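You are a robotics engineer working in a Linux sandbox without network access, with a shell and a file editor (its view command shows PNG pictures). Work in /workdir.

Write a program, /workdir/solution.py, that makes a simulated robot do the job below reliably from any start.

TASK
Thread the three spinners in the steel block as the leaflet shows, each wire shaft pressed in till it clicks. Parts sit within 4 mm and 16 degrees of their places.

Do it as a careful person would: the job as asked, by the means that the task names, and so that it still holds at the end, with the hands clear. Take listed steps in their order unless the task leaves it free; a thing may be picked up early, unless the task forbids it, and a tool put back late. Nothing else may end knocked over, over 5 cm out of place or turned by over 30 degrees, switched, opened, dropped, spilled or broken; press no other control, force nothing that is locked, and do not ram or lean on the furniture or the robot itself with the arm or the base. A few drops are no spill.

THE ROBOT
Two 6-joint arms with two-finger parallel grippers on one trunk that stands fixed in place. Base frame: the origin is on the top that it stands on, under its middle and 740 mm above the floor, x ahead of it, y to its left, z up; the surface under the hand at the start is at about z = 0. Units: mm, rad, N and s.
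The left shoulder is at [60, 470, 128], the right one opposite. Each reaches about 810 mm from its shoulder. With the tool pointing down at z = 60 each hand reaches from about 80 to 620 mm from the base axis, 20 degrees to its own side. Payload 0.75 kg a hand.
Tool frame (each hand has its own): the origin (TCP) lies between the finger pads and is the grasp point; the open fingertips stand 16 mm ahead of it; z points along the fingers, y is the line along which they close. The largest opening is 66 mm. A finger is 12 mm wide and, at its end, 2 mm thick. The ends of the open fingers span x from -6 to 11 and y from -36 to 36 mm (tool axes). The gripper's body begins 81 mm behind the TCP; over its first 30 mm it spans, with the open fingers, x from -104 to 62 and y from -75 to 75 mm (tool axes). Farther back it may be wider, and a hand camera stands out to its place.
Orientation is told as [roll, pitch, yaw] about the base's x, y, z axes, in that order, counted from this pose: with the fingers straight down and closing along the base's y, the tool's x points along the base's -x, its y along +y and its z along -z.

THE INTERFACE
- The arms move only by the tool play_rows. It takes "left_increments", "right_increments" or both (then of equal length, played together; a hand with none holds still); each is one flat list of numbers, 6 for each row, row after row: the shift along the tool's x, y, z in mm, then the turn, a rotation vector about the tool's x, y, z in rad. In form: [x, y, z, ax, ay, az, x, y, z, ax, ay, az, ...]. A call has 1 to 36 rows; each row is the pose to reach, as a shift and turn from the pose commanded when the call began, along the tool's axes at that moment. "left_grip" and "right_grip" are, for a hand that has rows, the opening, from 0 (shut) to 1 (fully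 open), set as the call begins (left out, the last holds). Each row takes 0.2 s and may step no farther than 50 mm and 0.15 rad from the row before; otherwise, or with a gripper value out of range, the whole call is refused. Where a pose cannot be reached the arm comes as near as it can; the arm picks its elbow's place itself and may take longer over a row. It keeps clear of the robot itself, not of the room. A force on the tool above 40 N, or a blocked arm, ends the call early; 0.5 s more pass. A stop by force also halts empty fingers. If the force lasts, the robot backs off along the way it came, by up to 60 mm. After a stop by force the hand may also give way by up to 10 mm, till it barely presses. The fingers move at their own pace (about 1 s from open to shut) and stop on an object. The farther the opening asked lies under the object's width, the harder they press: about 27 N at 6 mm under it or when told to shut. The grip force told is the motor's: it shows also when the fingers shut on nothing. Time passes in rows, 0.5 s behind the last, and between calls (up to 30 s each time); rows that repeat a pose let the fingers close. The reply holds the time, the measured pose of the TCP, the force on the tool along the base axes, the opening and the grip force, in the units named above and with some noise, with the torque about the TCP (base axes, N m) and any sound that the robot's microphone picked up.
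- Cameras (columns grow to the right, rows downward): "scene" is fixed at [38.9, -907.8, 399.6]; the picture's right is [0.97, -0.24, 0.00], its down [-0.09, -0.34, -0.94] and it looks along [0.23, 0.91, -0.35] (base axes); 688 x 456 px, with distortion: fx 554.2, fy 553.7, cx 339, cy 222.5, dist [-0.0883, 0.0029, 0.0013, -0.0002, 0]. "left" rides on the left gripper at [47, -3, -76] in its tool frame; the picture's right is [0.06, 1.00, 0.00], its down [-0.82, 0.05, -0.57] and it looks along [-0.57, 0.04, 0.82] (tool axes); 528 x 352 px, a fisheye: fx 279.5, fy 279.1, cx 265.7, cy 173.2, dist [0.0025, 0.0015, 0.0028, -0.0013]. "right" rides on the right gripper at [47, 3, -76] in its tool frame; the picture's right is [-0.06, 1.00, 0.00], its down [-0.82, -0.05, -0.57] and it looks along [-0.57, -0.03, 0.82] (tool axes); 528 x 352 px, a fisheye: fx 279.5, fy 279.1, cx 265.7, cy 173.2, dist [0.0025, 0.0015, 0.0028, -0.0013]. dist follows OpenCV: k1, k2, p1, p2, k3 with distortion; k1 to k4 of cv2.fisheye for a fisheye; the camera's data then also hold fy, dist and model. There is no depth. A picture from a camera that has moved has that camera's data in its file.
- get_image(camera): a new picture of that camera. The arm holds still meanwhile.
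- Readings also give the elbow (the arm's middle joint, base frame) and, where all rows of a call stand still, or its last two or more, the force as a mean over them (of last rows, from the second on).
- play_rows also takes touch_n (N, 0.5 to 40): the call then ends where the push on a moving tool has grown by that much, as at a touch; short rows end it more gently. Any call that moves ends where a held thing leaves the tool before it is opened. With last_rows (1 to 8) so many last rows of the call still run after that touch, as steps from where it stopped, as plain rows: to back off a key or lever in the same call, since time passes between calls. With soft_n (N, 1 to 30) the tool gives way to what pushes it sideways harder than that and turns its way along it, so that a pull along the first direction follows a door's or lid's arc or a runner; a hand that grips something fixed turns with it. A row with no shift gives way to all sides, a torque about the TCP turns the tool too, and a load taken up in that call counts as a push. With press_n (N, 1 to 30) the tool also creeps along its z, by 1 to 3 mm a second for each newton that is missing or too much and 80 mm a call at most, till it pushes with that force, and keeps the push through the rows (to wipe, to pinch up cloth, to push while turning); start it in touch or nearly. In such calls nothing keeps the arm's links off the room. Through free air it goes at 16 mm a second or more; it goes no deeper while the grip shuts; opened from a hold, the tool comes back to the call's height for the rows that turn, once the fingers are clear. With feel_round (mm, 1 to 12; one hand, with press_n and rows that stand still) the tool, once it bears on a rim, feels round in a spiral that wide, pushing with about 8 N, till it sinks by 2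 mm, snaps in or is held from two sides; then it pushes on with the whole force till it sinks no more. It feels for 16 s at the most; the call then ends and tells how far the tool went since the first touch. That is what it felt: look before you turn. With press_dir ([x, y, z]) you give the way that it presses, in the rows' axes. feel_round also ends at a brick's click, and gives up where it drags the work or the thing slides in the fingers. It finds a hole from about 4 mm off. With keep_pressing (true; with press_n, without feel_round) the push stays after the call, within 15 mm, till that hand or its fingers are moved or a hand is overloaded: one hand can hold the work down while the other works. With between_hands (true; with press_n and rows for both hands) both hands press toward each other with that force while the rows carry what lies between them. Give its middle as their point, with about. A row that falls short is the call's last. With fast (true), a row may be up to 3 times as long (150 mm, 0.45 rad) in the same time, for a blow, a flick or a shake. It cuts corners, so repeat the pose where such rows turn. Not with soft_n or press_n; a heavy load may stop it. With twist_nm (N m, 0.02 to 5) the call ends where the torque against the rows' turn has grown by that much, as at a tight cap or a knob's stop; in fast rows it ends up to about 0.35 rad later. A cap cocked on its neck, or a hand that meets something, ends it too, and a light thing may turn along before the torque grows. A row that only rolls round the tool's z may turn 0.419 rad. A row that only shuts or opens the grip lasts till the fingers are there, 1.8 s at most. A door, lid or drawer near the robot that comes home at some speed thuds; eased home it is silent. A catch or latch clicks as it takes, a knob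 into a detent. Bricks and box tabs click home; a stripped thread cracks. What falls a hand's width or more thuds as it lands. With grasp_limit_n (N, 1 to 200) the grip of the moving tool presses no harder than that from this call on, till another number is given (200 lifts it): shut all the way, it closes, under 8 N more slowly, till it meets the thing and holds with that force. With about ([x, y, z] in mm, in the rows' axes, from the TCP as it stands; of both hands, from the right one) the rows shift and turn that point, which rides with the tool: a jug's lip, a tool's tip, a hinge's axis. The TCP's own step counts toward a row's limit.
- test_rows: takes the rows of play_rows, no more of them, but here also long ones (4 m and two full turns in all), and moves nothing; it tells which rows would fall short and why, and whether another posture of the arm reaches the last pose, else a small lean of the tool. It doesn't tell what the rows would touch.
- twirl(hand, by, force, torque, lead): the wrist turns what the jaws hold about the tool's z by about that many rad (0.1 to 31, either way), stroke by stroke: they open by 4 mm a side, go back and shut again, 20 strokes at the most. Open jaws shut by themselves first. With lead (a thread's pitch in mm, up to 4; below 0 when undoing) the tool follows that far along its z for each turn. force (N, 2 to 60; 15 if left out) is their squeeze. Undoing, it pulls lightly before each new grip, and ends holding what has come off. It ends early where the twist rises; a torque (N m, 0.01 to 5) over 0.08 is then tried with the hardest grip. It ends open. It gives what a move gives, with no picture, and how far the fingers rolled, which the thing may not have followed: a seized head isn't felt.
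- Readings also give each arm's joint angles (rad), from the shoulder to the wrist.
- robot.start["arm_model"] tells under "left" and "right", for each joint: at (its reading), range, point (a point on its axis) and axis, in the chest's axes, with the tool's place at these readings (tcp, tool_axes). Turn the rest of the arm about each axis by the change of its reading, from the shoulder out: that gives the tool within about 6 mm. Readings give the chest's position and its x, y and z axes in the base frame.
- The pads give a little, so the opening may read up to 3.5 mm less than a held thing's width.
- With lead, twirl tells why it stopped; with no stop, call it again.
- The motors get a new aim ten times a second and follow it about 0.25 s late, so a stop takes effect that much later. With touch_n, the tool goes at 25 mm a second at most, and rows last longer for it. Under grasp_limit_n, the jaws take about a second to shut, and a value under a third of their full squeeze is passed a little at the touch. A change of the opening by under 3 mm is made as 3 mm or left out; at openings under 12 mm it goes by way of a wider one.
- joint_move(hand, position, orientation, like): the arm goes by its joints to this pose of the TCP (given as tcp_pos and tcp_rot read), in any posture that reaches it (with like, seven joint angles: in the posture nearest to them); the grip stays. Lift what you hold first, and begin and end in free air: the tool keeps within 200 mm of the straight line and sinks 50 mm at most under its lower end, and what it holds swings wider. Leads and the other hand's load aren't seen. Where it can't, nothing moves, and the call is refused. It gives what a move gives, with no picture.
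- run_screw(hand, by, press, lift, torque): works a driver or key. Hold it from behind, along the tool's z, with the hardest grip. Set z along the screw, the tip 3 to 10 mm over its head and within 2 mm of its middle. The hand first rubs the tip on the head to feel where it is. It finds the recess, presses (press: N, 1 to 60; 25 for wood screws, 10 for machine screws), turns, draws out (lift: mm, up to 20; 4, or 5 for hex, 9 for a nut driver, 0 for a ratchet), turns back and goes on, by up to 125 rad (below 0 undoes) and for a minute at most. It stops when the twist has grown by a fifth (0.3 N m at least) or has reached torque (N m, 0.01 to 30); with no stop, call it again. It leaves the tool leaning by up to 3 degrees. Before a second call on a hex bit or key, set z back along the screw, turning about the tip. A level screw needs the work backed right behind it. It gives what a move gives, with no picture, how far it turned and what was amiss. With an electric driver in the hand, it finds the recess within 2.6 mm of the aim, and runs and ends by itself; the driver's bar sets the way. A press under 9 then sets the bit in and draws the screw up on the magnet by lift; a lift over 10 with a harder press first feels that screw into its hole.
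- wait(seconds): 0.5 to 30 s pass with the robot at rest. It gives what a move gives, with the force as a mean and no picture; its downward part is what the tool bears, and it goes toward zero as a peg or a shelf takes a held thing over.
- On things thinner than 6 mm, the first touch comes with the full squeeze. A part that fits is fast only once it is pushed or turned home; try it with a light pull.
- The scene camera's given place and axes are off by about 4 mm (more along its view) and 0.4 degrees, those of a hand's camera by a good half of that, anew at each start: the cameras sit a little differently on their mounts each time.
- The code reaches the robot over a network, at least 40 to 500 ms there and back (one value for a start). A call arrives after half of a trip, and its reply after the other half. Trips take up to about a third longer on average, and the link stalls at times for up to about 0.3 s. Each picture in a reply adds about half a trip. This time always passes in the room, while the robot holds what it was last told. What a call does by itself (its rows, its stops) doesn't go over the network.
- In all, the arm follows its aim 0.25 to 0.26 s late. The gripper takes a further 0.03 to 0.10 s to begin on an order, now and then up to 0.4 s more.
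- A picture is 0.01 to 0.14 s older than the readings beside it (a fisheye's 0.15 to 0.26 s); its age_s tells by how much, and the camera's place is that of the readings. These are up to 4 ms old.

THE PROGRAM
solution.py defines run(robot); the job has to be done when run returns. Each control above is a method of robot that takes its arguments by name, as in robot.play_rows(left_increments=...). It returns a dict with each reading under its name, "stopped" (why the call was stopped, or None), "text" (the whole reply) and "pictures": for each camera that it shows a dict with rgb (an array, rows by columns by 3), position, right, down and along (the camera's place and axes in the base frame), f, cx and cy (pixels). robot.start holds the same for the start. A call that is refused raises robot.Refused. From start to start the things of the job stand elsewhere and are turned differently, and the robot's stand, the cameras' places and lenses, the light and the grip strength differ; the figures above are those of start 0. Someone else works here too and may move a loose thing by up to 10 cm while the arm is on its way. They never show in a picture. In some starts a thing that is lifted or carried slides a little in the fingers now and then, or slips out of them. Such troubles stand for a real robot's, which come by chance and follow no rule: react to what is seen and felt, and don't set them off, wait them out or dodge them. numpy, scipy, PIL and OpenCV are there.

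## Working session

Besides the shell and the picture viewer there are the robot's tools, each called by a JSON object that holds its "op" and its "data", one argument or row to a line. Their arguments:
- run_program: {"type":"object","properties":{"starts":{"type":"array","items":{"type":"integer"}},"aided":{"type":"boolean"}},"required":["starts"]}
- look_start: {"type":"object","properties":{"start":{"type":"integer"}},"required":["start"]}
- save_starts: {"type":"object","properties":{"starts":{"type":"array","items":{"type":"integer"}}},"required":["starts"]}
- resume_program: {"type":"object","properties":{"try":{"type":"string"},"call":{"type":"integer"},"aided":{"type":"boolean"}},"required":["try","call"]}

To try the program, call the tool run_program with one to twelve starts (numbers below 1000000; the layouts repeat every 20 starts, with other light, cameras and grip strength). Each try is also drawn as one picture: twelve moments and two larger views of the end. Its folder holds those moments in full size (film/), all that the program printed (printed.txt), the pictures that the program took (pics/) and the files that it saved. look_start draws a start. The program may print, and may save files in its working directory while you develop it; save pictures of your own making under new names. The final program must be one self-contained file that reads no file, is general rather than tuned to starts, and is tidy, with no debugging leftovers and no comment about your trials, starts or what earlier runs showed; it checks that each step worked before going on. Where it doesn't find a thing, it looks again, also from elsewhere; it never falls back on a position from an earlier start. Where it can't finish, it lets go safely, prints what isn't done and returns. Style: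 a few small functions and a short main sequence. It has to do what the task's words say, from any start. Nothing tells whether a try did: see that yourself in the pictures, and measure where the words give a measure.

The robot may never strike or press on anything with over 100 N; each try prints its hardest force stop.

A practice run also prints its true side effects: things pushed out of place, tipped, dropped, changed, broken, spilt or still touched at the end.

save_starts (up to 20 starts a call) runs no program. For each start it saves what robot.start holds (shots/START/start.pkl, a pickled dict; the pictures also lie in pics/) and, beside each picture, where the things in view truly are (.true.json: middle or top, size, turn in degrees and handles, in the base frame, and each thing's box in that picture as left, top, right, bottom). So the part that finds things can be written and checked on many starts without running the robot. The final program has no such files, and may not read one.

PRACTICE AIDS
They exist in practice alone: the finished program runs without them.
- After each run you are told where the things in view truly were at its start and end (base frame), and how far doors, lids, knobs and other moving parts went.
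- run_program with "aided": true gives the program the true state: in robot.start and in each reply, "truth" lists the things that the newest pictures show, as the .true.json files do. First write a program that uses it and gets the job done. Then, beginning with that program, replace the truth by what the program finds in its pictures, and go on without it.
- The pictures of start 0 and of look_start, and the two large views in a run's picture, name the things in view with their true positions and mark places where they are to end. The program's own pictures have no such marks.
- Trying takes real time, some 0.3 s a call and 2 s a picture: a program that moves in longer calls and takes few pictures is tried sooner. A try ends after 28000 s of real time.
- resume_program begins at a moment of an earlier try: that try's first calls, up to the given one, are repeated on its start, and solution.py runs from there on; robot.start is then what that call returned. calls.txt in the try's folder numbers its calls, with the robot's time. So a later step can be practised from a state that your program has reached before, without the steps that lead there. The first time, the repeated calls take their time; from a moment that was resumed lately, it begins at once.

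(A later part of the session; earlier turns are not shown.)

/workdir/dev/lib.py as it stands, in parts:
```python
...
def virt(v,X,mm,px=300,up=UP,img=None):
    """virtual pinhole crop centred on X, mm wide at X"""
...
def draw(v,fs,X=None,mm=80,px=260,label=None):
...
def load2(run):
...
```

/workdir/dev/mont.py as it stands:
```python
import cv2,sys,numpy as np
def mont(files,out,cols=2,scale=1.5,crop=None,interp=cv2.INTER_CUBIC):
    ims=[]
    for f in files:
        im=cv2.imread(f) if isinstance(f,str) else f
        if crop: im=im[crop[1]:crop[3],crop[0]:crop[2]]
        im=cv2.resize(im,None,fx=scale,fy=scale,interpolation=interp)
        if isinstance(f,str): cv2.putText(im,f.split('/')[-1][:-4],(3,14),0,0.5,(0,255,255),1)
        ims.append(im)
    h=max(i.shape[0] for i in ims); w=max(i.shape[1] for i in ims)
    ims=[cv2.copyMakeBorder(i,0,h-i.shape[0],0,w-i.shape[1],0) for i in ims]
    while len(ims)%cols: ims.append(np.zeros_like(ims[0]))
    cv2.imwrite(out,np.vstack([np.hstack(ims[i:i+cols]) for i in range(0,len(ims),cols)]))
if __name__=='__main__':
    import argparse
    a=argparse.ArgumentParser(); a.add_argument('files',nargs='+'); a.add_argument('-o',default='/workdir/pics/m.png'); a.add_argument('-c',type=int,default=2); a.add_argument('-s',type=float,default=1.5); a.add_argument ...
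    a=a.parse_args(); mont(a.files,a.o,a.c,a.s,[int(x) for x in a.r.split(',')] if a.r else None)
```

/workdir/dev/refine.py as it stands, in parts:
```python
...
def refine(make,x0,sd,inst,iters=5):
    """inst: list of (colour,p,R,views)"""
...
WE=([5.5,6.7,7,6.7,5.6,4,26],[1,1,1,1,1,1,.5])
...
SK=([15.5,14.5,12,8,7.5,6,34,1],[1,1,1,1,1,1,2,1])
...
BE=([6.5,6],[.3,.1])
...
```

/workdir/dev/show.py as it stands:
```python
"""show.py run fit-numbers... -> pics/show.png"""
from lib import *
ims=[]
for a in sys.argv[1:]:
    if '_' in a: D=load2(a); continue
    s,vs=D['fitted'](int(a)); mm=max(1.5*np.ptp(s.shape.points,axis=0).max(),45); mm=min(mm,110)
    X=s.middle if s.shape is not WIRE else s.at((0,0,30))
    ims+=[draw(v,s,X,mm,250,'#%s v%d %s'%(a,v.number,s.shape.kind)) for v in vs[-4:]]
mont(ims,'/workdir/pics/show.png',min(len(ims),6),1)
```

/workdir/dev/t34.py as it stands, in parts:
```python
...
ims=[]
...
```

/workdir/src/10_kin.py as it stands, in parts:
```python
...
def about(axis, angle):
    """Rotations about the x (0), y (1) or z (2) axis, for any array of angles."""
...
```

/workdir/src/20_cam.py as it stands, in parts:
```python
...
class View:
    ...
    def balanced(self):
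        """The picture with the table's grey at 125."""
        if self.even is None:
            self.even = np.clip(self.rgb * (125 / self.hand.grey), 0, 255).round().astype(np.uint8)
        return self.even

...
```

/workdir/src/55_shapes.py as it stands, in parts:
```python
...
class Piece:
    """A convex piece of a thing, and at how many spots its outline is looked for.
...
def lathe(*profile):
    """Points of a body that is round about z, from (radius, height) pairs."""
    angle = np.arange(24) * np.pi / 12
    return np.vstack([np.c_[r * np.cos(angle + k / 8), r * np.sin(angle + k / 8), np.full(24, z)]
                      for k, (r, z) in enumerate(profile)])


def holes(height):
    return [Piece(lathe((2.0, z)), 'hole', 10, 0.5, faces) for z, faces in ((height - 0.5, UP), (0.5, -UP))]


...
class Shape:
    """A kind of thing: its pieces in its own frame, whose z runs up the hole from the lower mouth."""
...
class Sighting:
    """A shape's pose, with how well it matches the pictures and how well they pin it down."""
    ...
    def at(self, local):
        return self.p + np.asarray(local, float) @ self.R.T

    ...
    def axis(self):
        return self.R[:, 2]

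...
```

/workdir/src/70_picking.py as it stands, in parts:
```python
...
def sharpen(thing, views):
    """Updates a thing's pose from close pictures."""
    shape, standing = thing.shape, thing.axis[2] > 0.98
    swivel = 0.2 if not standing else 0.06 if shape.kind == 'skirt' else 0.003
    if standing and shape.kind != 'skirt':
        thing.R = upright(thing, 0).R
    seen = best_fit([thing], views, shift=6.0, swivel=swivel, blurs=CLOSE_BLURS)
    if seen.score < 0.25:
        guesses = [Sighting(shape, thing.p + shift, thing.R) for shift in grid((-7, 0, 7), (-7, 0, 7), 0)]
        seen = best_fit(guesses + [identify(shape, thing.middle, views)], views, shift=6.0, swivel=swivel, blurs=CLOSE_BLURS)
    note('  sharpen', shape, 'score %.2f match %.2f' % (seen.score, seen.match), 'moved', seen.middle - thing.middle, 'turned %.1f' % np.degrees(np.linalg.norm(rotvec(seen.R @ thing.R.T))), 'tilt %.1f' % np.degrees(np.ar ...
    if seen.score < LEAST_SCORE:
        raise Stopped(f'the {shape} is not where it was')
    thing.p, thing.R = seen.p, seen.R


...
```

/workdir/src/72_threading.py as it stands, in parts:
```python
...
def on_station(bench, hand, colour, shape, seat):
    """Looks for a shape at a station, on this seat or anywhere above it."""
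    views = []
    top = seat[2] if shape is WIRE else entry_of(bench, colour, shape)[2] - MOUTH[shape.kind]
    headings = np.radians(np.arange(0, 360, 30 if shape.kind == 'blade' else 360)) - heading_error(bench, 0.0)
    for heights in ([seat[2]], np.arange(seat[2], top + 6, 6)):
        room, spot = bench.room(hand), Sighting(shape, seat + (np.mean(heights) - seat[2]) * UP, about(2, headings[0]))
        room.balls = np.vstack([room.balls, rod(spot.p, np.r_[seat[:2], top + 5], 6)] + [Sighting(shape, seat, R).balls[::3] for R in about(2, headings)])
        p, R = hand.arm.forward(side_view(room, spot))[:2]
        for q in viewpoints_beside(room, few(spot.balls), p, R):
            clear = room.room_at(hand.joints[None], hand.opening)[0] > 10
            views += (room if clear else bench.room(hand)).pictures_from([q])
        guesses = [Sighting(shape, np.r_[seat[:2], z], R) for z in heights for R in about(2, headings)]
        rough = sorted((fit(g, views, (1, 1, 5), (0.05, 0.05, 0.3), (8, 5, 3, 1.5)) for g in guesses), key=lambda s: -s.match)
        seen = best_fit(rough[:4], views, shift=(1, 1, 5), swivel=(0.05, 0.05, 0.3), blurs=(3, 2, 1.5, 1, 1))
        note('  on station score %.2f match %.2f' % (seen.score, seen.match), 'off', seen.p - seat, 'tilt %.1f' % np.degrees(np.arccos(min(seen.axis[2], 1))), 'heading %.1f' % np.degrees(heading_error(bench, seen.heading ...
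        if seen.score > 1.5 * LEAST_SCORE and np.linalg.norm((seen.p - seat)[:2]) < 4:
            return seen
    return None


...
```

```bash
cd /workdir && cat > dev/ent.py <<'EOF'
"""ent.py run...: one line per entry attempt"""
import sys,re
for run in sys.argv[1:]:
    print('##',run); out=None; name=''; tm=''
    for l in open(f'/workdir/runs/{run}/log.txt'):
        w=l.split(); b=[' '.join(x.split()) for x in re.findall(r'\[(.*?)\]',l)]
        if len(w)<2: continue
        if '=====' in l: name=w[2][:2]+' '+w[4][:6]
        elif w[1]=='target': tm='T[%s]'%' '.join(b[0].split()[:2])
        elif w[1]=='hover': out='%4s %-9s %s h[%s]'%(w[0],name,tm,b[0]); tm=''; 
        elif w[1]=='depth': out+=' [%s]'%b[0]
        elif w[1]=='apart': print(out,'A[%s]'%' '.join(b[0].split()[:2])); out=None
        elif w[1] in('descent',) and out: print(out,'FAIL'); out=None
EOF
python3 dev/ent.py 031_start9 031_start1 031_start3 031_start0 | grep -v wire | cut -c1-150
```

```text
## 031_start9
 431 pu skirt  T[-2.4 -0.2] h[-0.6 0.1 0.9] [-0.6 0.0 2.2] [-1.0 -0.9 0.2] [-1.1 -0.7 1.8] A[0.7 -1.1]
 503 gr skirt  T[-2.6 -0.9] h[0.0 -0.2 2.7] [-0.0 -0.0 -1.5] [-0.3 0.2 -1.3] [-0.4 -0.1 -0.6] A[0.1 -0.4]
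 581 or skirt  T[-2.5 -0.7] h[0.1 0.5 1.9] [-0.3 -0.3 -0.2] [-0.6 -1.0 -0.2] [-0.5 -0.6 0.7] A[0.7 -0.6]
 657 pu weight T[-0.2 0.5] h[0.0 -0.3 2.3] [-0.6 -0.4 0.1] [-0.7 -0.6 -0.1] [0.5 -0.2 -1.5] A[0.2 0.6]
 731 gr weight T[0.2 0.5] h[0.1 0.4 4.7] [0.6 -0.0 1.8] [-0.4 0.2 1.2] [0.1 0.0 1.0] A[-0.0 0.2]
 805 or weight T[-0.1 -0.4] h[-0.2 0.4 1.7] [-0.3 -0.0 0.6] [-0.4 -0.7 0.9] [0.2 -0.5 1.4] A[0.4 0.3]
 881 pu bead   T[-0.5 -1.3] h[-0.4 0.3 2.3] [0.2 0.0 2.6] FAIL
 898 pu bead   T[0.6 -0.1] h[0.0 -0.1 1.6] [-0.1 0.2 0.3] [0.5 0.2 0.7] [-0.3 0.2 0.3] A[-0.4 -0.5]
1128 pu bead   T[-0.3 0.5] h[-0.5 -0.0 -0.0] [-0.5 -0.3 -0.9] [-0.3 -0.2 0.3] [-0.2 -0.2 0.4] A[0.2 -0.4]
1194 gr bead   T[-0.2 0.3] h[-0.5 0.4 0.9] [0.4 -0.8 0.8] [-1.2 0.4 1.1] [0.2 -0.5 0.4] A[0.5 0.1]
1256 or bead   T[-1.0 -0.6] h[-0.2 0.2 2.3] [-0.1 0.1 0.5] [-0.2 -0.1 -1.3] [-0.1 -0.7 0.7] A[0.7 -0.0]
1324 pu bead   T[-0.2 0.2] h[0.1 -0.0 0.8] [0.1 -0.3 0.3] [0.4 -0.1 0.2] [0.3 -0.3 1.1] A[0.3 0.3]
1388 gr blade  T[-2.1 -1.3] h[-0.4 0.2 2.6] [0.6 0.3 -1.2] [1.2 -0.1 -0.6] [1.0 0.2 -0.6] A[-0.3 1.0]
1669 or blade  T[0.4 0.3] h[0.3 0.2 -1.9] [0.7 0.2 -1.9] [1.4 -0.2 -0.9] [2.9 -0.6 -0.2] FAIL
1690 or blade  T[0.0 -0.1] h[-0.5 -0.2 2.3] [-1.0 0.1 -1.9] [0.2 0.0 0.6] [0.9 0.0 -0.7] A[-0.0 0.8]
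1913 or blade  T[-0.0 0.2] h[-0.3 -0.3 2.0] [-0.3 -0.2 0.7] [-0.1 0.4 -1.4] [-0.1 0.2 0.1] A[-0.2 -0.1]
1983 pu blade  T[-0.4 0.0] h[-0.1 0.0 0.5] [-0.3 -0.8 0.2] [-0.4 -0.4 2.9] FAIL
2006 pu blade  T[0.6 -0.3] h[0.3 0.2 4.4] [0.5 -0.3 -0.1] [0.2 -0.7 -0.7] [0.2 -0.6 1.2] A[0.5 0.1]
## 031_start1
 478 or skirt  T[-0.8 1.8] h[0.4 0.4 2.3] [-0.2 0.7 1.0] [-0.4 -0.3 2.8] FAIL
 501 or skirt  T[0.4 -0.2] h[0.4 0.3 -1.1] [0.4 -0.0 1.2] [-0.4 -0.2 0.6] [-0.6 -0.5 1.4] A[0.5 -0.7]
 591 gr skirt  T[-2.1 -0.2] h[0.4 -0.6 4.1] [0.1 -0.6 0.1] [0.6 -0.3 2.2] [0.9 0.1 2.2] A[-0.1 1.0]
 671 pu skirt  T[-0.5 0.2] h[-0.9 -0.9 2.2] [1.5 0.3 0.6] [0.8 -0.4 2.1] [-0.1 -1.3 4.8] FAIL
 707 pu skirt  T[0.2 0.0] h[2.1 -0.7 6.0] [-0.9 -0.6 -1.3] [-0.2 0.4 -1.8] [-0.4 0.1 -0.4] A[-0.0 -0.4]
 800 or weight T[-0.3 0.3] h[-0.3 0.2 -0.2] [0.2 -0.1 -2.6] [0.2 -0.7 -0.9] [0.1 -0.5 -2.3] A[0.5 0.2]
 889 gr weight T[0.4 -0.0] h[-1.4 -0.1 3.2] [0.5 0.7 -1.1] [-1.0 -0.2 -0.2] [0.7 0.3 -1.5] A[-0.4 0.7]
 960 pu weight T[0.1 0.1] h[0.6 -0.3 4.1] [0.2 0.8 1.4] [0.1 0.7 1.8] [-0.1 0.5 2.7] FAIL
 984 pu weight T[-0.5 0.2] h[-0.4 0.1 2.5] [-0.5 -0.1 0.7] [-0.4 0.3 -0.3] [-0.2 0.2 -0.7] A[-0.4 -0.1]
1060 or bead   T[-0.4 -1.8] h[0.6 -0.4 3.1] [-0.3 0.8 2.8] FAIL
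1079 or bead   T[-0.0 -0.1] h[0.7 0.0 4.7] [-0.7 -0.4 -2.0] [0.1 -0.0 0.4] [-0.3 -0.6 -3.0] FAIL
1112 or bead   T[-0.0 0.2] h[-0.2 0.8 4.1] [-0.8 -0.6 -0.5] [-1.1 0.1 -0.0] [-1.5 0.1 -1.3] A[-0.0 -1.6]
1187 gr bead   T[0.7 -0.2] h[-0.4 0.2 4.7] [1.9 -0.4 0.6] [1.8 -0.3 3.5] FAIL
1211 gr bead   T[-0.1 -0.3] h[0.6 -0.2 5.2] [0.2 -0.0 2.0] [0.2 1.0 2.4] FAIL
1239 gr bead   T[0.2 0.1] h[-0.4 0.0 2.1] [-0.4 -0.6 -0.1] [-0.1 -0.2 2.8] FAIL
1256 gr bead    h[0.3 -0.5 2.8] [0.6 -0.2 1.7] [0.8 -0.1 0.8] [-0.5 -0.3 1.3] A[0.3 -0.5]
1334 pu bead   T[-0.2 0.1] h[0.0 -0.2 -0.0] [0.1 -0.7 1.9] [0.8 0.0 5.6] FAIL
1356 pu bead   T[-0.2 -0.7] h[0.2 -0.7 0.7] [0.6 -0.8 -0.9] [0.2 0.7 2.8] FAIL
1376 pu bead   T[0.0 0.1] h[0.3 -0.3 2.4] [0.3 -0.8 1.2] [0.3 -0.1 3.3] FAIL
1390 pu bead    h[-0.1 -0.0 1.1] [0.6 0.4 0.9] [0.7 0.1 2.3] [0.6 -0.2 5.7] FAIL
1412 pu bead   T[0.1 -0.4] h[-0.3 -0.5 2.9] [0.8 -0.1 3.0] FAIL
1434 pu bead    h[0.5 -0.7 3.0] [-0.0 0.8 2.3] [0.3 0.2 2.6] FAIL
1455 pu bead   T[-0.1 0.7] h[-0.2 -0.0 2.8] [0.2 0.2 -4.2] FAIL
## 031_start3
 407 or skirt  T[-0.3 1.1] h[0.1 0.4 2.0] [0.1 -0.2 1.0] [-0.5 -0.4 -0.4] [-0.5 -0.8 0.6] A[0.9 -0.6]
 544 gr skirt  T[-0.3 1.0] h[0.6 0.0 2.5] [0.7 -0.5 1.4] [1.2 0.6 -0.1] [-0.6 -0.4 1.1] A[0.5 -0.6]
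 623 pu skirt  T[0.5 0.6] h[0.3 0.5 3.1] [0.6 0.6 -2.0] [-0.3 -0.0 -2.6] FAIL
 652 pu skirt  T[0.2 0.1] h[0.6 -0.1 1.8] [-0.7 -1.2 -1.4] [0.2 -1.0 0.4] [0.1 -0.6 -0.5] A[0.4 0.3]
 720 or weight T[0.2 -0.5] h[0.1 0.4 3.4] [0.1 0.4 0.8] [-0.2 0.1 3.6] FAIL
 744 or weight T[-0.0 -0.1] h[-0.4 -0.5 2.9] [-0.5 -0.6 0.8] [-0.7 -0.3 3.7] FAIL
 763 or weight T[-0.3 0.6] h[0.5 0.0 1.3] [0.5 -0.3 1.2] [0.6 -0.5 4.2] FAIL
 786 or weight  h[0.9 0.5 2.2] [0.1 0.1 -0.9] [-0.1 0.5 0.0] [0.3 0.3 -0.4] A[-0.2 0.2]
 856 gr weight T[0.4 0.0] h[-0.3 0.1 1.3] [0.8 -0.3 0.6] [-0.4 -0.5 -0.3] [-0.6 -0.4 0.3] A[0.4 -0.6]
 929 pu weight T[-0.9 -0.2] h[-0.3 0.4 1.9] [-0.8 -0.1 1.6] [0.1 0.4 0.2] [-0.3 -0.1 0.1] A[0.1 -0.3]
1003 or bead   T[0.3 0.4] h[0.6 -0.0 1.7] [0.0 0.7 1.6] [0.6 0.4 1.7] [0.8 0.7 5.2] FAIL
1025 or bead   T[0.3 -0.6] h[-0.1 -0.2 1.5] [-0.7 -0.2 -0.3] [0.7 -0.5 1.3] [-0.3 -0.2 2.0] A[0.3 -0.2]
1105 gr bead   T[-0.1 0.6] h[-1.1 0.6 1.4] [-0.2 -0.4 -0.3] [0.2 -0.6 -0.2] [0.1 -0.6 0.3] A[0.6 0.1]
1176 pu bead   T[-0.1 0.4] h[0.4 0.1 0.8] [-0.0 0.2 0.1] [-0.2 -0.1 0.0] [-0.6 0.3 0.3] A[-0.4 -0.7]
1246 or blade  T[-1.9 0.2] h[-0.1 0.2 2.4] [-0.4 -0.0 -1.2] [-0.8 -0.2 0.3] [-0.8 -0.3 3.7] FAIL
1272 or blade  T[0.2 -0.3] h[0.1 0.4 2.8] [0.3 -0.1 -0.1] [0.2 -0.1 0.9] [0.3 0.3 4.0] FAIL
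1297 or blade  T[-0.4 -0.5] h[0.1 0.6 1.8] [-0.3 0.1 0.5] [-0.5 -0.5 -0.3] [-0.2 -0.5 0.4] A[0.5 -0.2]
1372 gr blade  T[-0.4 -0.5] h[-0.5 0.2 2.7] [-0.2 0.3 1.5] [0.2 0.6 2.6] FAIL
1395 gr blade  T[-0.1 0.1] h[-0.1 -0.1 4.0] [-0.1 -0.2 1.1] [0.2 -0.5 2.8] FAIL
1420 gr blade  T[0.4 -0.1] h[0.4 -0.1 1.5] [0.5 0.2 0.0] [0.5 0.2 3.1] FAIL
1433 gr blade   h[0.1 -0.2 2.1] [1.1 0.5 0.4] [1.0 0.5 1.6] [1.1 0.4 4.9] FAIL
1465 gr blade  T[-0.3 -0.1] h[0.2 0.2 2.5] [0.2 0.0 0.9] [0.2 0.2 2.8] FAIL
1479 gr blade   h[-0.3 -0.5 3.2] [-0.1 -0.2 -0.1] [0.3 0.1 -0.9] [0.4 0.0 0.7] A[-0.1 0.5]
## 031_start0
 504 or skirt  T[-2.8 0.2] h[0.7 -0.2 3.2] [0.7 0.3 -0.8] [-0.5 -0.0 -3.2] FAIL
 528 or skirt  T[-0.0 -0.0] h[-0.7 0.0 1.8] [0.6 -0.0 1.0] [-0.4 -0.0 -2.9] FAIL
 562 or skirt  T[0.1 -0.2] h[0.1 -0.1 2.6] [-0.3 0.1 -0.3] [-0.0 -0.0 0.4] [0.2 -0.0 1.7] A[0.1 0.3]
 646 gr skirt  T[-1.6 0.8] h[0.3 -1.3 6.1] [0.1 -0.7 1.8] [0.2 -0.7 0.8] [0.0 -0.8 0.6] A[0.8 -0.1]
 959 pu skirt  T[-2.5 0.5] h[0.7 0.1 2.2] [0.2 -0.1 1.2] [0.0 -0.4 1.2] [-0.3 -0.6 1.1] A[0.5 -0.3]
1048 or weight T[-0.8 0.1] h[0.7 0.1 3.1] [1.0 -0.2 0.7] [0.3 -0.3 0.3] [0.9 -0.7 -2.1] A[0.7 0.9]
1123 gr weight T[-0.3 0.7] h[0.1 -0.3 1.7] [-0.3 0.4 1.1] [-0.3 -0.0 -0.5] [0.3 -0.1 0.6] A[-0.1 0.2]
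1219 pu weight T[0.1 0.4] h[0.4 0.0 1.6] [-0.2 0.1 0.6] [-0.7 -0.2 0.5] [-0.6 -0.2 0.7] A[-0.5 -0.3]
1302 or bead   T[-0.5 0.5] h[-0.3 0.2 0.7] [-0.4 0.4 1.4] [-0.3 0.7 4.6] FAIL
1329 or bead   T[-0.2 -0.2] h[0.4 0.5 5.1] [-0.1 -0.0 0.6] [-0.0 -0.4 0.8] [-0.0 -0.7 0.9] A[0.7 -0.0]
1401 gr bead   T[-1.3 0.3] h[0.3 0.2 1.4] [-0.7 -0.5 0.2] [-0.7 -0.7 -2.9] FAIL
1427 gr bead   T[-0.4 -0.3] h[-0.3 0.2 0.1] [0.4 0.3 -0.8] [0.1 0.4 2.0] [0.5 0.4 0.5] A[-0.6 0.4]
1497 pu bead   T[-0.8 0.4] h[-0.0 0.2 0.1] [-0.9 0.5 -2.1] [-0.2 0.3 1.3] [-0.0 0.5 4.3] FAIL
1522 pu bead   T[-0.2 0.0] h[-0.0 -0.5 3.2] [0.1 -0.0 1.6] [0.0 0.4 4.3] FAIL
1544 pu bead   T[-0.4 -0.1] h[0.6 0.1 2.0] [0.6 0.5 2.8] FAIL
1564 pu bead    h[-0.5 -0.3 1.4] [0.2 -0.2 0.7] [-0.4 0.1 -0.9] [0.0 0.3 -0.2] A[-0.3 0.0]
1639 or blade  T[7.4 11.0] h[0.1 0.1 1.0] [-0.3 0.1 -0.3] [0.7 -0.2 2.5] [0.0 -0.1 5.6] FAIL
1663 or blade  T[-7.7 -10.7] h[-0.2 0.6 1.0] [-0.5 -0.3 -1.0] [1.0 -0.0 -2.9] FAIL
1684 or blade  T[6.8 9.1] h[-0.1 -0.3 1.6] [0.2 -0.6 -2.1] [0.5 -0.4 -0.5] [0.7 -0.3 2.2] A[0.3 0.7]
1924 or blade  T[-3.1 6.5] h[-0.6 -0.1 3.4] [-0.3 -0.5 0.5] [0.6 -0.5 1.8] [0.3 -0.2 4.1] FAIL
1958 or blade  T[-0.3 0.1] h[0.7 -0.6 1.6] [1.0 -0.4 2.2] [1.2 -0.0 5.0] FAIL
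1979 or blade  T[-1.3 0.6] h[-0.1 0.3 5.2] [0.1 0.4 5.4] FAIL
1994 or blade   h[-0.3 -0.2 0.7] [-0.6 0.0 2.0] [-0.4 -0.4 4.5] FAIL
2019 or blade  T[-1.1 3.7] h[-0.2 0.3 8.0] [0.5 0.6 7.6] FAIL
2042 or blade   h[1.0 0.2 2.4] [-0.0 -1.2 1.4] [0.3 -0.7 4.9] FAIL
2070 or blade  T[-0.8 0.1] h[0.3 0.5 8.1] [0.3 -0.3 6.6] FAIL
2083 or blade   h[0.6 0.3 4.2] [-0.0 -0.8 4.5] FAIL
```

```bash
cd /workdir/dev && export OPENBLAS_NUM_THREADS=1 && python3 show.py 031_start1 105 107 108 110 93 94 031_start9 66 68 69 75 76 031_start0 104 105 94
```

```text
(no output)
```

View /workdir/pics/show.png

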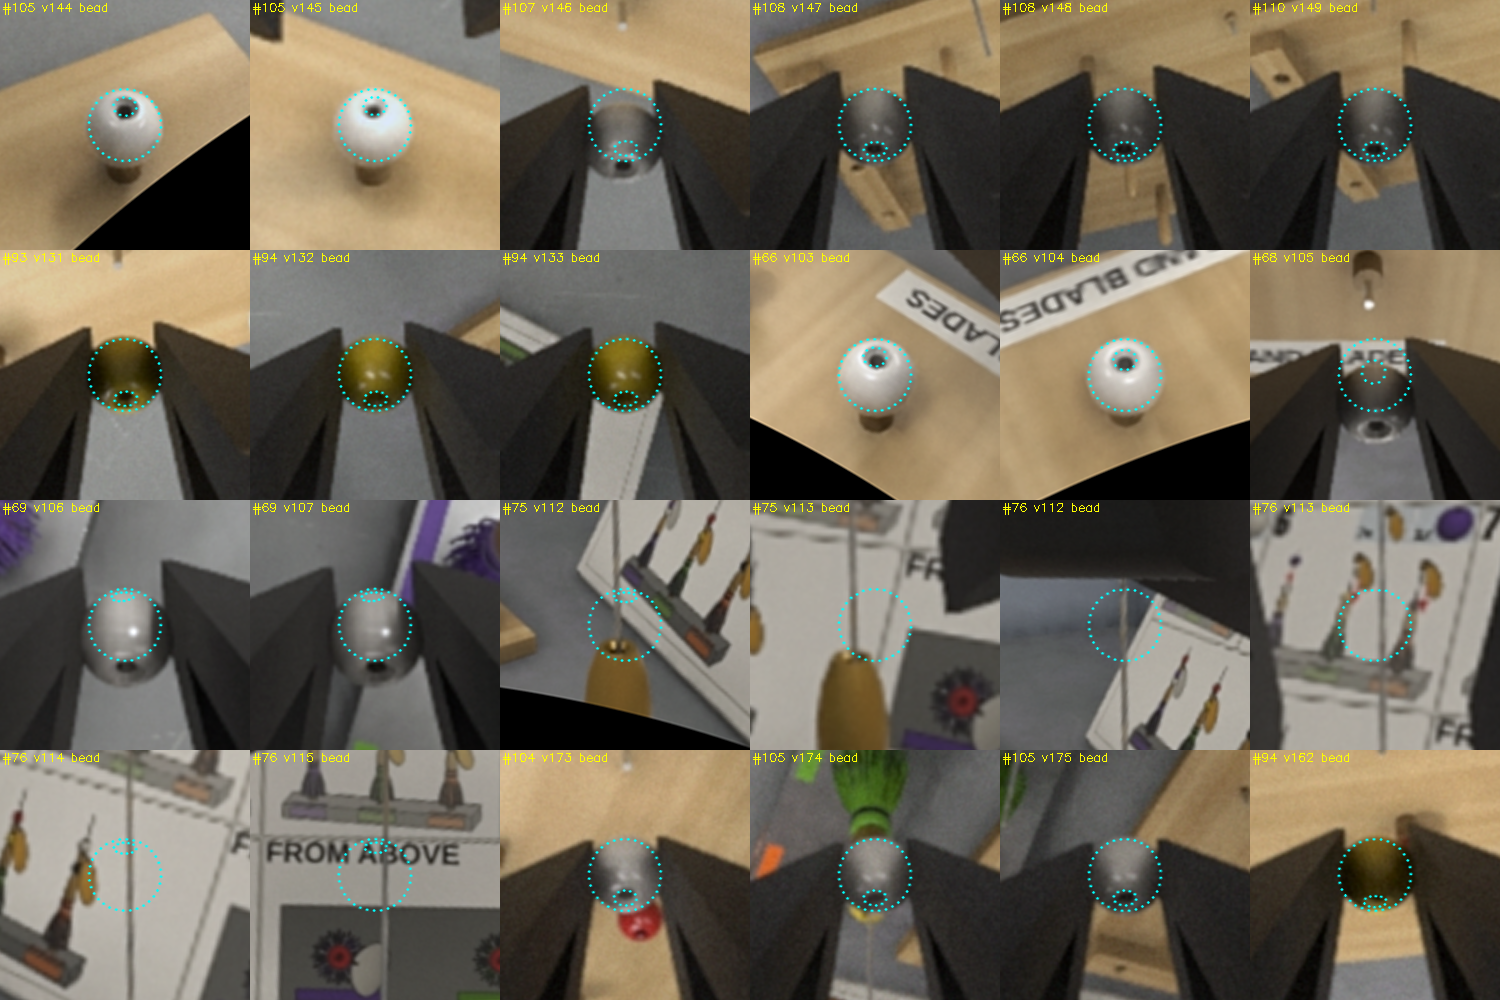

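```bash
cd /workdir/dev && export OPENBLAS_NUM_THREADS=1 && grep -E "target" ../runs/031_start0/log.txt | tail -22 | cut -c1-110 | awk '{print $1,$4,$NF}' | tr '\n' ';' && python3 show.py 031_start1 109 112 115 95 031_start0 120 123 126 136 158 106 50 031_start9 96
```

```text
940 0.83 #58;1030 0.87 #65;1111 0.65 #72;1190 0.74 #79;1290 0.49 #86;1314 0.45 #89;1390 0.62 #96;1415 0.56 #99;1488 0.59 #106;1511 0.46 #109;1535 0.47 #112;1631 0.44 #120;1654 0.44 #123;1675 0.43 #126;1912 0.41 #136;1939 0.31 #139;1970 0.29 #142;2007 0.31 #146;2055 0.21 #150;2303 0.16 #159;2526 0.16 #167;2740 0.15 #174;
```

View /workdir/pics/show.png

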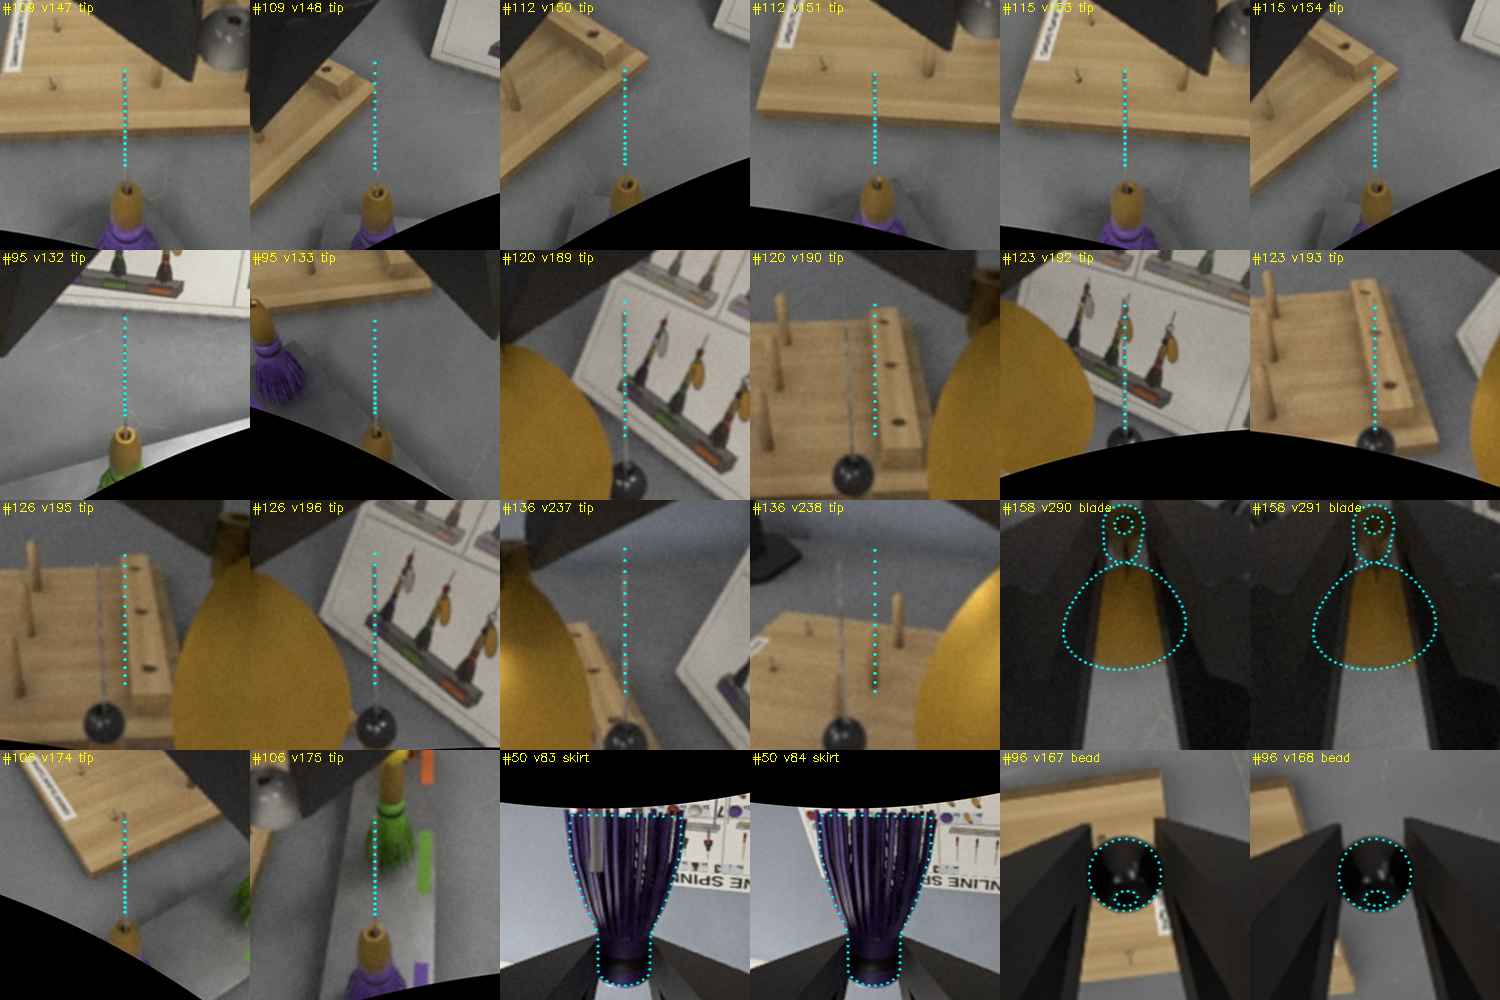

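```bash
cd /workdir/dev && export OPENBLAS_NUM_THREADS=1 && python3 show.py 031_start9 107 119 121 122 124 139 141 142 113 116 148 149 031_start3 113 115 116
```

```text
(no output)
```

View /workdir/pics/show.png

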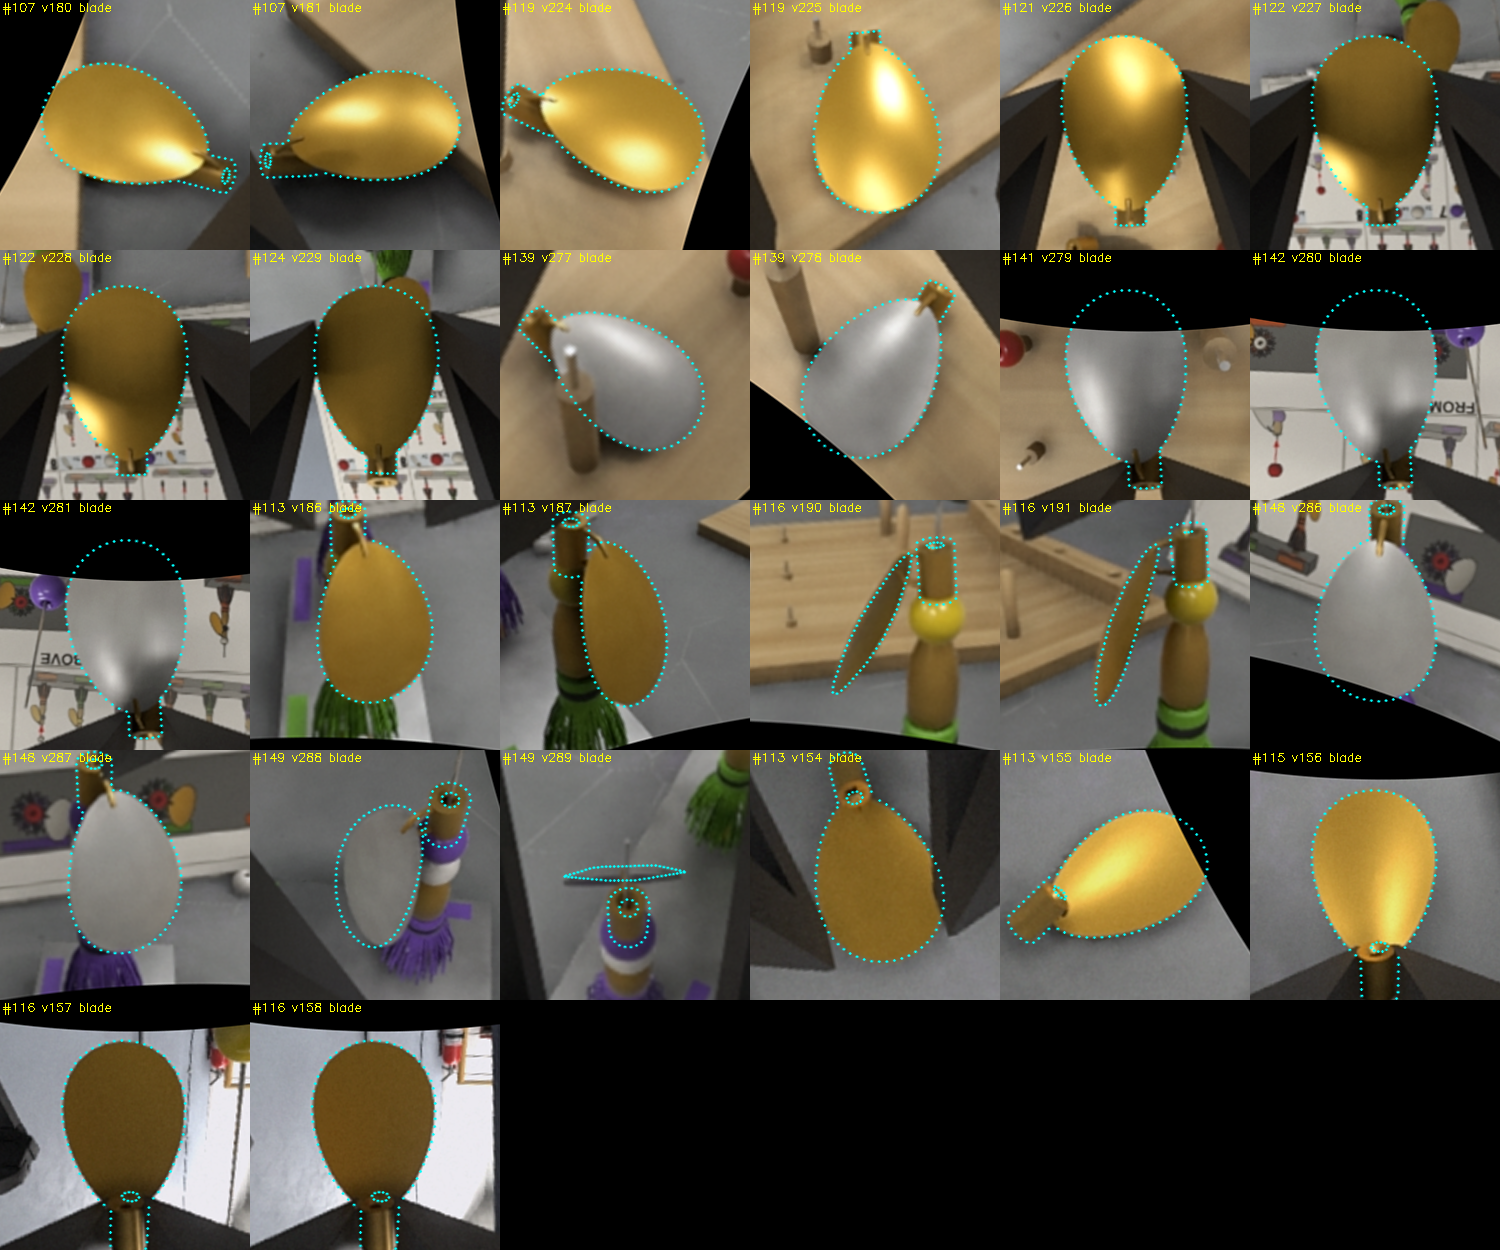

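```bash
cd /workdir/dev && cat refine.py t34.py; export OPENBLAS_NUM_THREADS=1; cat > t40.py <<'EOF'
from lib import *
D=load2('031_start9'); ims=[]
for k,j in ((116,0),(116,1),(118,0),(118,1),(138,0),(138,1),(150,0),(150,1)):
    s,vs=D['fitted'](k); v=vs[j]
    im,pr=virt(v,s.at((10,0,-8)),62,375,img=v.balanced()); ims.append(np.clip(im*1.4,0,255).astype(np.uint8))
mont(ims,'/workdir/pics/show.png',4,1)
EOF
python3 t40.py
```

```text
from lib import *
def refine(make,x0,sd,inst,iters=5):
    """inst: list of (colour,p,R,views)"""
    x=np.array(x0,float); sd=np.array(sd,float); poses=[(p,R) for c,p,R,vs in inst]
    for it in range(iters):
        Sh={c:[make(c,x+d) for d in np.vstack([np.zeros(len(x)),np.diag(sd*.05)])] for c in {i[0] for i in inst}}
        N=np.eye(len(x)); g=-(x-x0)/sd; M=[]
        for k,(c,_,_,vs) in enumerate(inst):
            sh=Sh[c][0]; f=fit(Sighting(sh,*poses[k]),vs,blurs=(2,1.5,1,1)); poses[k]=(f.p,f.R); M.append(f.match)
            lev,off,tr,w,_=read_outline(sh,f.p,f.R,vs,1.2,0,sh.middle); eyes=(np.array([v.p for v in vs])-f.p)@f.R
            sp,nr,_=outline(sh,eyes); px=np.linalg.norm(sp-eyes[:,None],axis=-1)/280
            J=np.stack([((outline(s2,eyes)[0]-sp)*nr).sum(-1)/px/.05 for s2 in Sh[c][1:]],-1).reshape(-1,len(x)); J=np.clip(J,-30,30)
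            L=np.c_[lev.reshape(-1,6),np.ones(len(J))]; W=(tr*w).ravel()/1.44; r=off.ravel()
            LL=np.linalg.inv(L.T*W@L+np.diag([.01]*3+[3]*3+[25])); JL=J.T*W@L
            N+=J.T*W@J-JL@LL@JL.T; g+=J.T*W@r-JL@LL@(L.T*W@r)
        x+=np.linalg.solve(N,g)*sd; print('%.3f'%np.mean(M),x)
    print('   +-',np.sqrt(np.diag(np.linalg.inv(N)))*sd)
    return x,poses
def mblade(c,x): return Shape('blade',c,[Piece(spoon(*x[:8]),'brass' if c=='gold' else 'silver',60),Piece(lathe((x[8],0),(x[8],x[9])),'brass',28)]+holes(x[9]))
BL=([9,11,.45,47,31,.15,4,3,4.5,14],[2,2,.1,2,2,.1,2,2,.5,.3])
def mweight(c,x): return Shape('weight',c,[Piece(lathe(*zip(x[:6],np.array([0,2,6,13,20,26])*x[6]/26)),'brass',44)]+holes(x[6]))
WE=([5.5,6.7,7,6.7,5.6,4,26],[1,1,1,1,1,1,.5])
def mskirt(c,x): return Shape('skirt',c,[Piece(lathe((x[0],x[7]),(x[1],11),(x[2],23),(x[3],x[6])),c,48,.4),Piece(lathe((x[4],x[6]),(x[4],46.5),(x[5],48)),c,32)]+holes(48)[:1])
SK=([15.5,14.5,12,8,7.5,6,34,1],[1,1,1,1,1,1,2,1])
def mbead(c,x):
    h=np.linspace(-x[1],x[1],11); return Shape('bead',c,[Piece(lathe(*zip(np.sqrt(x[0]**2-h**2),h+6)),c,32)]+holes(12))
BE=([6.5,6],[.3,.1])
if __name__=='__main__':
    I=pickle.load(open('inst.pkl','rb')); VV={s:load('026_start%d'%s)[0] for s in range(12)}
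    for kind,mk,P in (('blade',mblade,BL),('weight',mweight,WE),('skirt',mskirt,SK)):
        inst=[(o[2],o[3],o[4],best_views(VV[o[0]],o[3])) for o in I if o[1]==kind and o[5]>.35 and abs(np.degrees(np.arccos(o[4][2,2]))-o[6]['tilt'])<10]
        print(kind,len(inst)); refine(mk,*P,inst)
from refine import *
def mwire(c,x): return Shape('wire','steel',[Piece(lathe((x[0],0),(x[0],x[1])),'steel',40),Piece(lathe((x[2],-x[3]),(x[2],0)),'brass',24),Piece(lathe((x[4],x[1]),(x[5],x[6])),'brass',20),Piece([(0,0,47),(0,0,WIRE_TIP)],'steel',30)])
inst=[]
for run,ks in (('027_start9',[0]),('028_start9',[0,17])):
    D=load2(run)
    for k in ks: s,vs=D['fitted'](k); inst.append(('steel',s.p,s.R,vs))
x,poses=refine(mwire,[4,40.6,5.75,3,4,1.5,44.7],[.5,1,.5,1,.5,.5,1],inst,6)
ims=[]
for (c,_,_,vs),ps in zip(inst,poses):
    s=Sighting(mwire(c,x),*ps); print(s.p,s.axis)
    ims+=[draw(v,s,s.at((0,0,z)),22,260) for v in vs[:2] for z in (0,42)]
mont(ims,'/workdir/pics/show.png',6,1)
```

View /workdir/pics/show.png

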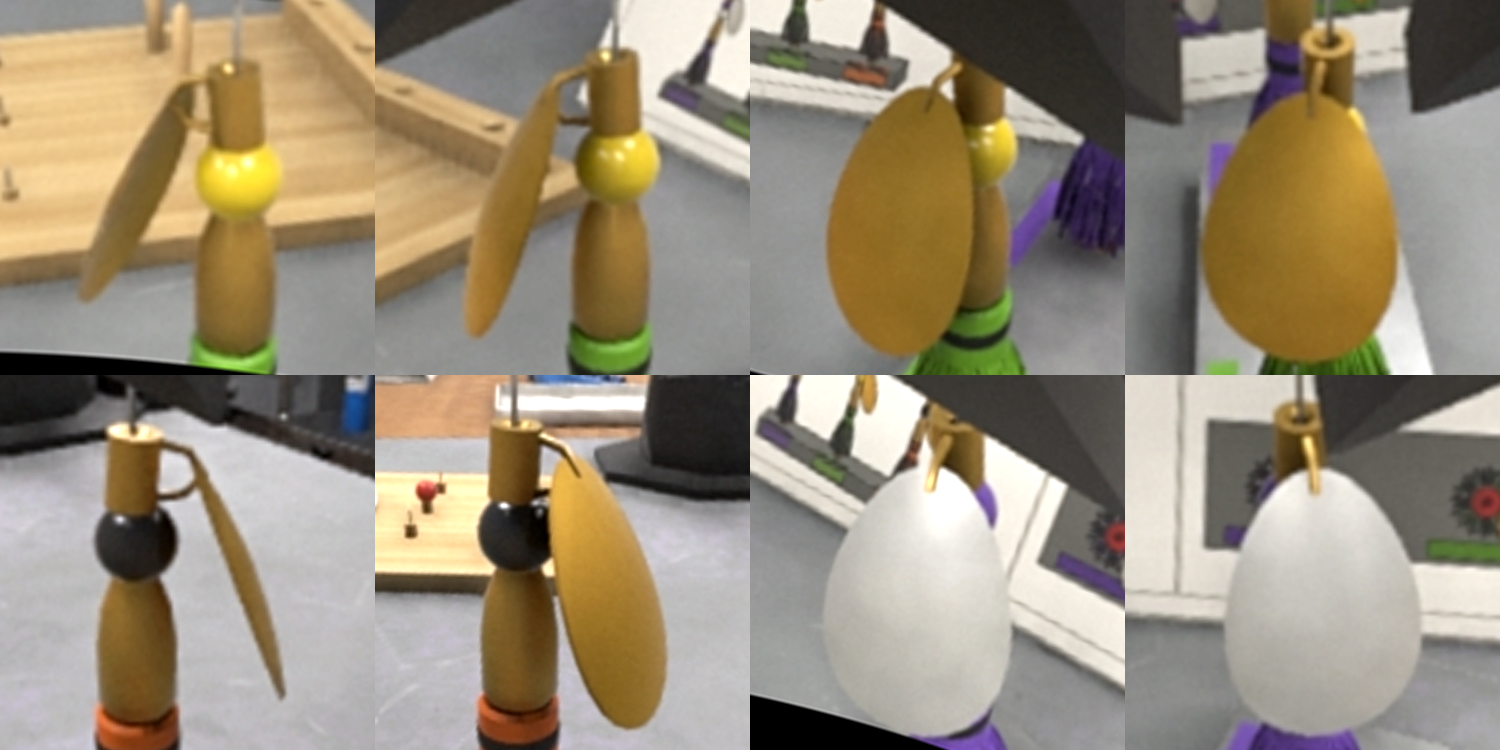

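```bash
cd /workdir/dev && export OPENBLAS_NUM_THREADS=1; cat > t41.py <<'EOF'
from refine import *
def lens(tip_x,tip_z,slant,length,width,taper,thick,bow,cup):
    ring, angle = np.repeat([1.0, 0.8, -0.8, 0.45, -0.45], 40), np.tile(np.arange(40) * np.pi / 20, 5)
    along, across = abs(ring) * np.cos(angle), abs(ring) * np.sin(angle)
    flat = np.c_[np.sign(ring)*thick/2*np.sqrt(1-ring**2)+bow*(1-along**2)-cup*across**2, across * (1 + taper * along)* width / 2, -(1 + along) * length / 2]
    return flat @ about(1, -slant).T + [tip_x, 0, tip_z]
def mb(c,x): return Shape('blade',c,[Piece(lens(*x[:9]),'brass' if c=='gold' else 'silver',60),Piece(lathe((x[9],0),(x[9],x[10])),'brass',28)]+holes(x[10]))
I={}
for r in (9,1,3,0):
    D=load2('031_start%d'%r)
    for k,f in enumerate(D['fits']):
        if f['word'].strip().startswith(('sharpen','on station')) and f['score']>(.14 if 'silver' in f['shape'] else .3):
            s,vs=D['fitted'](k); I.setdefault(s.shape.kind,[]).append((s.shape.colour,s.p,s.R,vs))
print({k:len(v) for k,v in I.items()})
x,poses=refine(mb,[9,9.5,.38,45,31,.2,2.5,0,0,4.2,12],[2,2,.1,2,2,.1,1,.5,.5,.5,1],I['blade'],10)
ims=[]
for (c,_,_,vs),ps in zip(I['blade'],poses):
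    s=Sighting(mb(c,x),*ps); print(c,s.p,'tilt %.1f'%np.degrees(np.arccos(s.axis[2])),'low %.1f'%s.at(s.shape.points)[:,2].min())
    ims+=[draw(v,s,s.at((8,0,-4)),62,190) for v in vs[:2]]
mont(ims[:48],'/workdir/pics/show.png',8,1)
refine(mweight,[5.4,6.5,7,6.8,5.9,3.2,26],WE[1],I['weight'],4); refine(mskirt,[14.3,14.8,12,7.9,7.5,6,34,2.5],SK[1],I['skirt'],4); refine(mbead,*BE,I['bead'],4)
EOF
python3 t41.py
```

```text
{'wire': 18, 'skirt': 26, 'weight': 24, 'bead': 23, 'blade': 26}
0.518 [ 8.86  8.41  0.39 45.66 31.86  0.2   3.65 -0.21 -0.14  3.88 11.54]
0.547 [ 8.87  8.19  0.39 45.84 31.98  0.2   3.55 -0.19 -0.18  3.85 11.48]
0.550 [ 8.87  8.12  0.39 45.8  32.07  0.2   3.52 -0.14 -0.13  3.85 11.49]
0.550 [ 8.9   8.12  0.39 45.76 32.11  0.2   3.41 -0.13 -0.03  3.85 11.5 ]
0.550 [ 8.89  8.09  0.39 45.74 32.12  0.2   3.4  -0.12 -0.03  3.86 11.49]
0.550 [ 8.86  8.14  0.39 45.78 32.08  0.21  3.38 -0.11 -0.04  3.85 11.51]
0.549 [ 8.89  8.2   0.39 45.81 32.09  0.21  3.42 -0.12 -0.01  3.85 11.54]
0.550 [ 8.89  8.2   0.39 45.77 32.11  0.21  3.45 -0.08  0.    3.85 11.56]
0.550 [ 8.87  8.15  0.4  45.75 32.13  0.21  3.43 -0.03  0.07  3.85 11.52]
0.550 [ 8.85  8.09  0.39 45.81 32.1   0.21  3.45 -0.01  0.06  3.85 11.46]
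   +- [ 0.06  0.11  0.    0.07  0.06  0.    0.1   0.02  0.02  0.03  0.12]
gold [ 444.91 -373.69    4.81] tilt 63.4 low 1.4
gold [328.2   -7.41 115.1 ] tilt 1.6 low 80.2
gold [327.62  -7.31 115.24] tilt 1.9 low 80.2
gold [328.31  -6.6  115.27] tilt 2.5 low 80.1
gold [328.55  -7.06 115.17] tilt 2.4 low 80.2
gold [327.4   -7.1  116.27] tilt 2.2 low 81.3
gold [ 293.34 -371.64   13.9 ] tilt 47.0 low 9.8
gold [ 130.93   39.16    0.8 ] tilt 49.7 low -2.1
gold [ 236.14   17.07  114.66] tilt 0.9 low 80.1
silver [ 342.74 -340.59   15.28] tilt 48.8 low 12.4
silver [420.16 -29.59 128.5 ] tilt 1.2 low 93.8
silver [420.38 -29.32 128.53] tilt 0.7 low 94.0
silver [419.73 -29.6  128.87] tilt 1.1 low 94.2
silver [419.49 -29.64 129.02] tilt 1.2 low 94.3
silver [419.99 -29.83 128.62] tilt 1.1 low 93.9
gold [228.12 -74.1  114.64] tilt 1.9 low 80.3
gold [ 446.1  -148.4    11.93] tilt 118.6 low -0.3
gold [358.77 -12.52  24.42] tilt 86.1 low -4.6
gold [357.24 -12.44  24.89] tilt 87.2 low -3.4
gold [357.35 -13.37  24.75] tilt 84.8 low -4.9
gold [ 400.71 -249.08   15.61] tilt 48.1 low 12.4
gold [ 386.9  -433.26    4.81] tilt 47.1 low 0.9
gold [ 140.66 -101.97    0.99] tilt 49.2 low -1.9
gold [ 146.41 -111.64    0.45] tilt 49.1 low -2.5
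gold [ 146.31 -110.78    2.11] tilt 48.5 low -0.8
gold [ 144.03 -110.21    1.39] tilt 48.6 low -1.5
0.626 [  5.55   6.54   6.94   6.82   5.93   3.55  25.56]
0.635 [  5.62   6.58   6.77   6.83   5.92   3.74  25.19]
0.636 [  5.66   6.55   6.76   6.77   5.9    3.75  25.08]
0.639 [  5.66   6.56   6.75   6.75   5.89   3.77  25.05]
   +- [ 0.02  0.02  0.04  0.04  0.03  0.01  0.09]
0.618 [ 14.79  14.99  12.12   7.59   7.33   6.37  34.46   2.37]
0.631 [ 15.32  15.07  12.21   7.89   7.31   6.36  33.69   2.36]
0.642 [ 15.64  15.07  12.19   7.85   7.32   6.38  33.79   2.34]
0.644 [ 15.72  15.24  12.17   7.91   7.31   6.53  33.67   2.24]
   +- [ 0.1   0.08  0.08  0.31  0.02  0.14  0.7   0.13]
0.580 [ 6.63  6.  ]
0.579 [ 6.65  5.95]
0.579 [ 6.65  5.95]
0.579 [ 6.65  5.94]
   +- [ 0.03  0.06]
```

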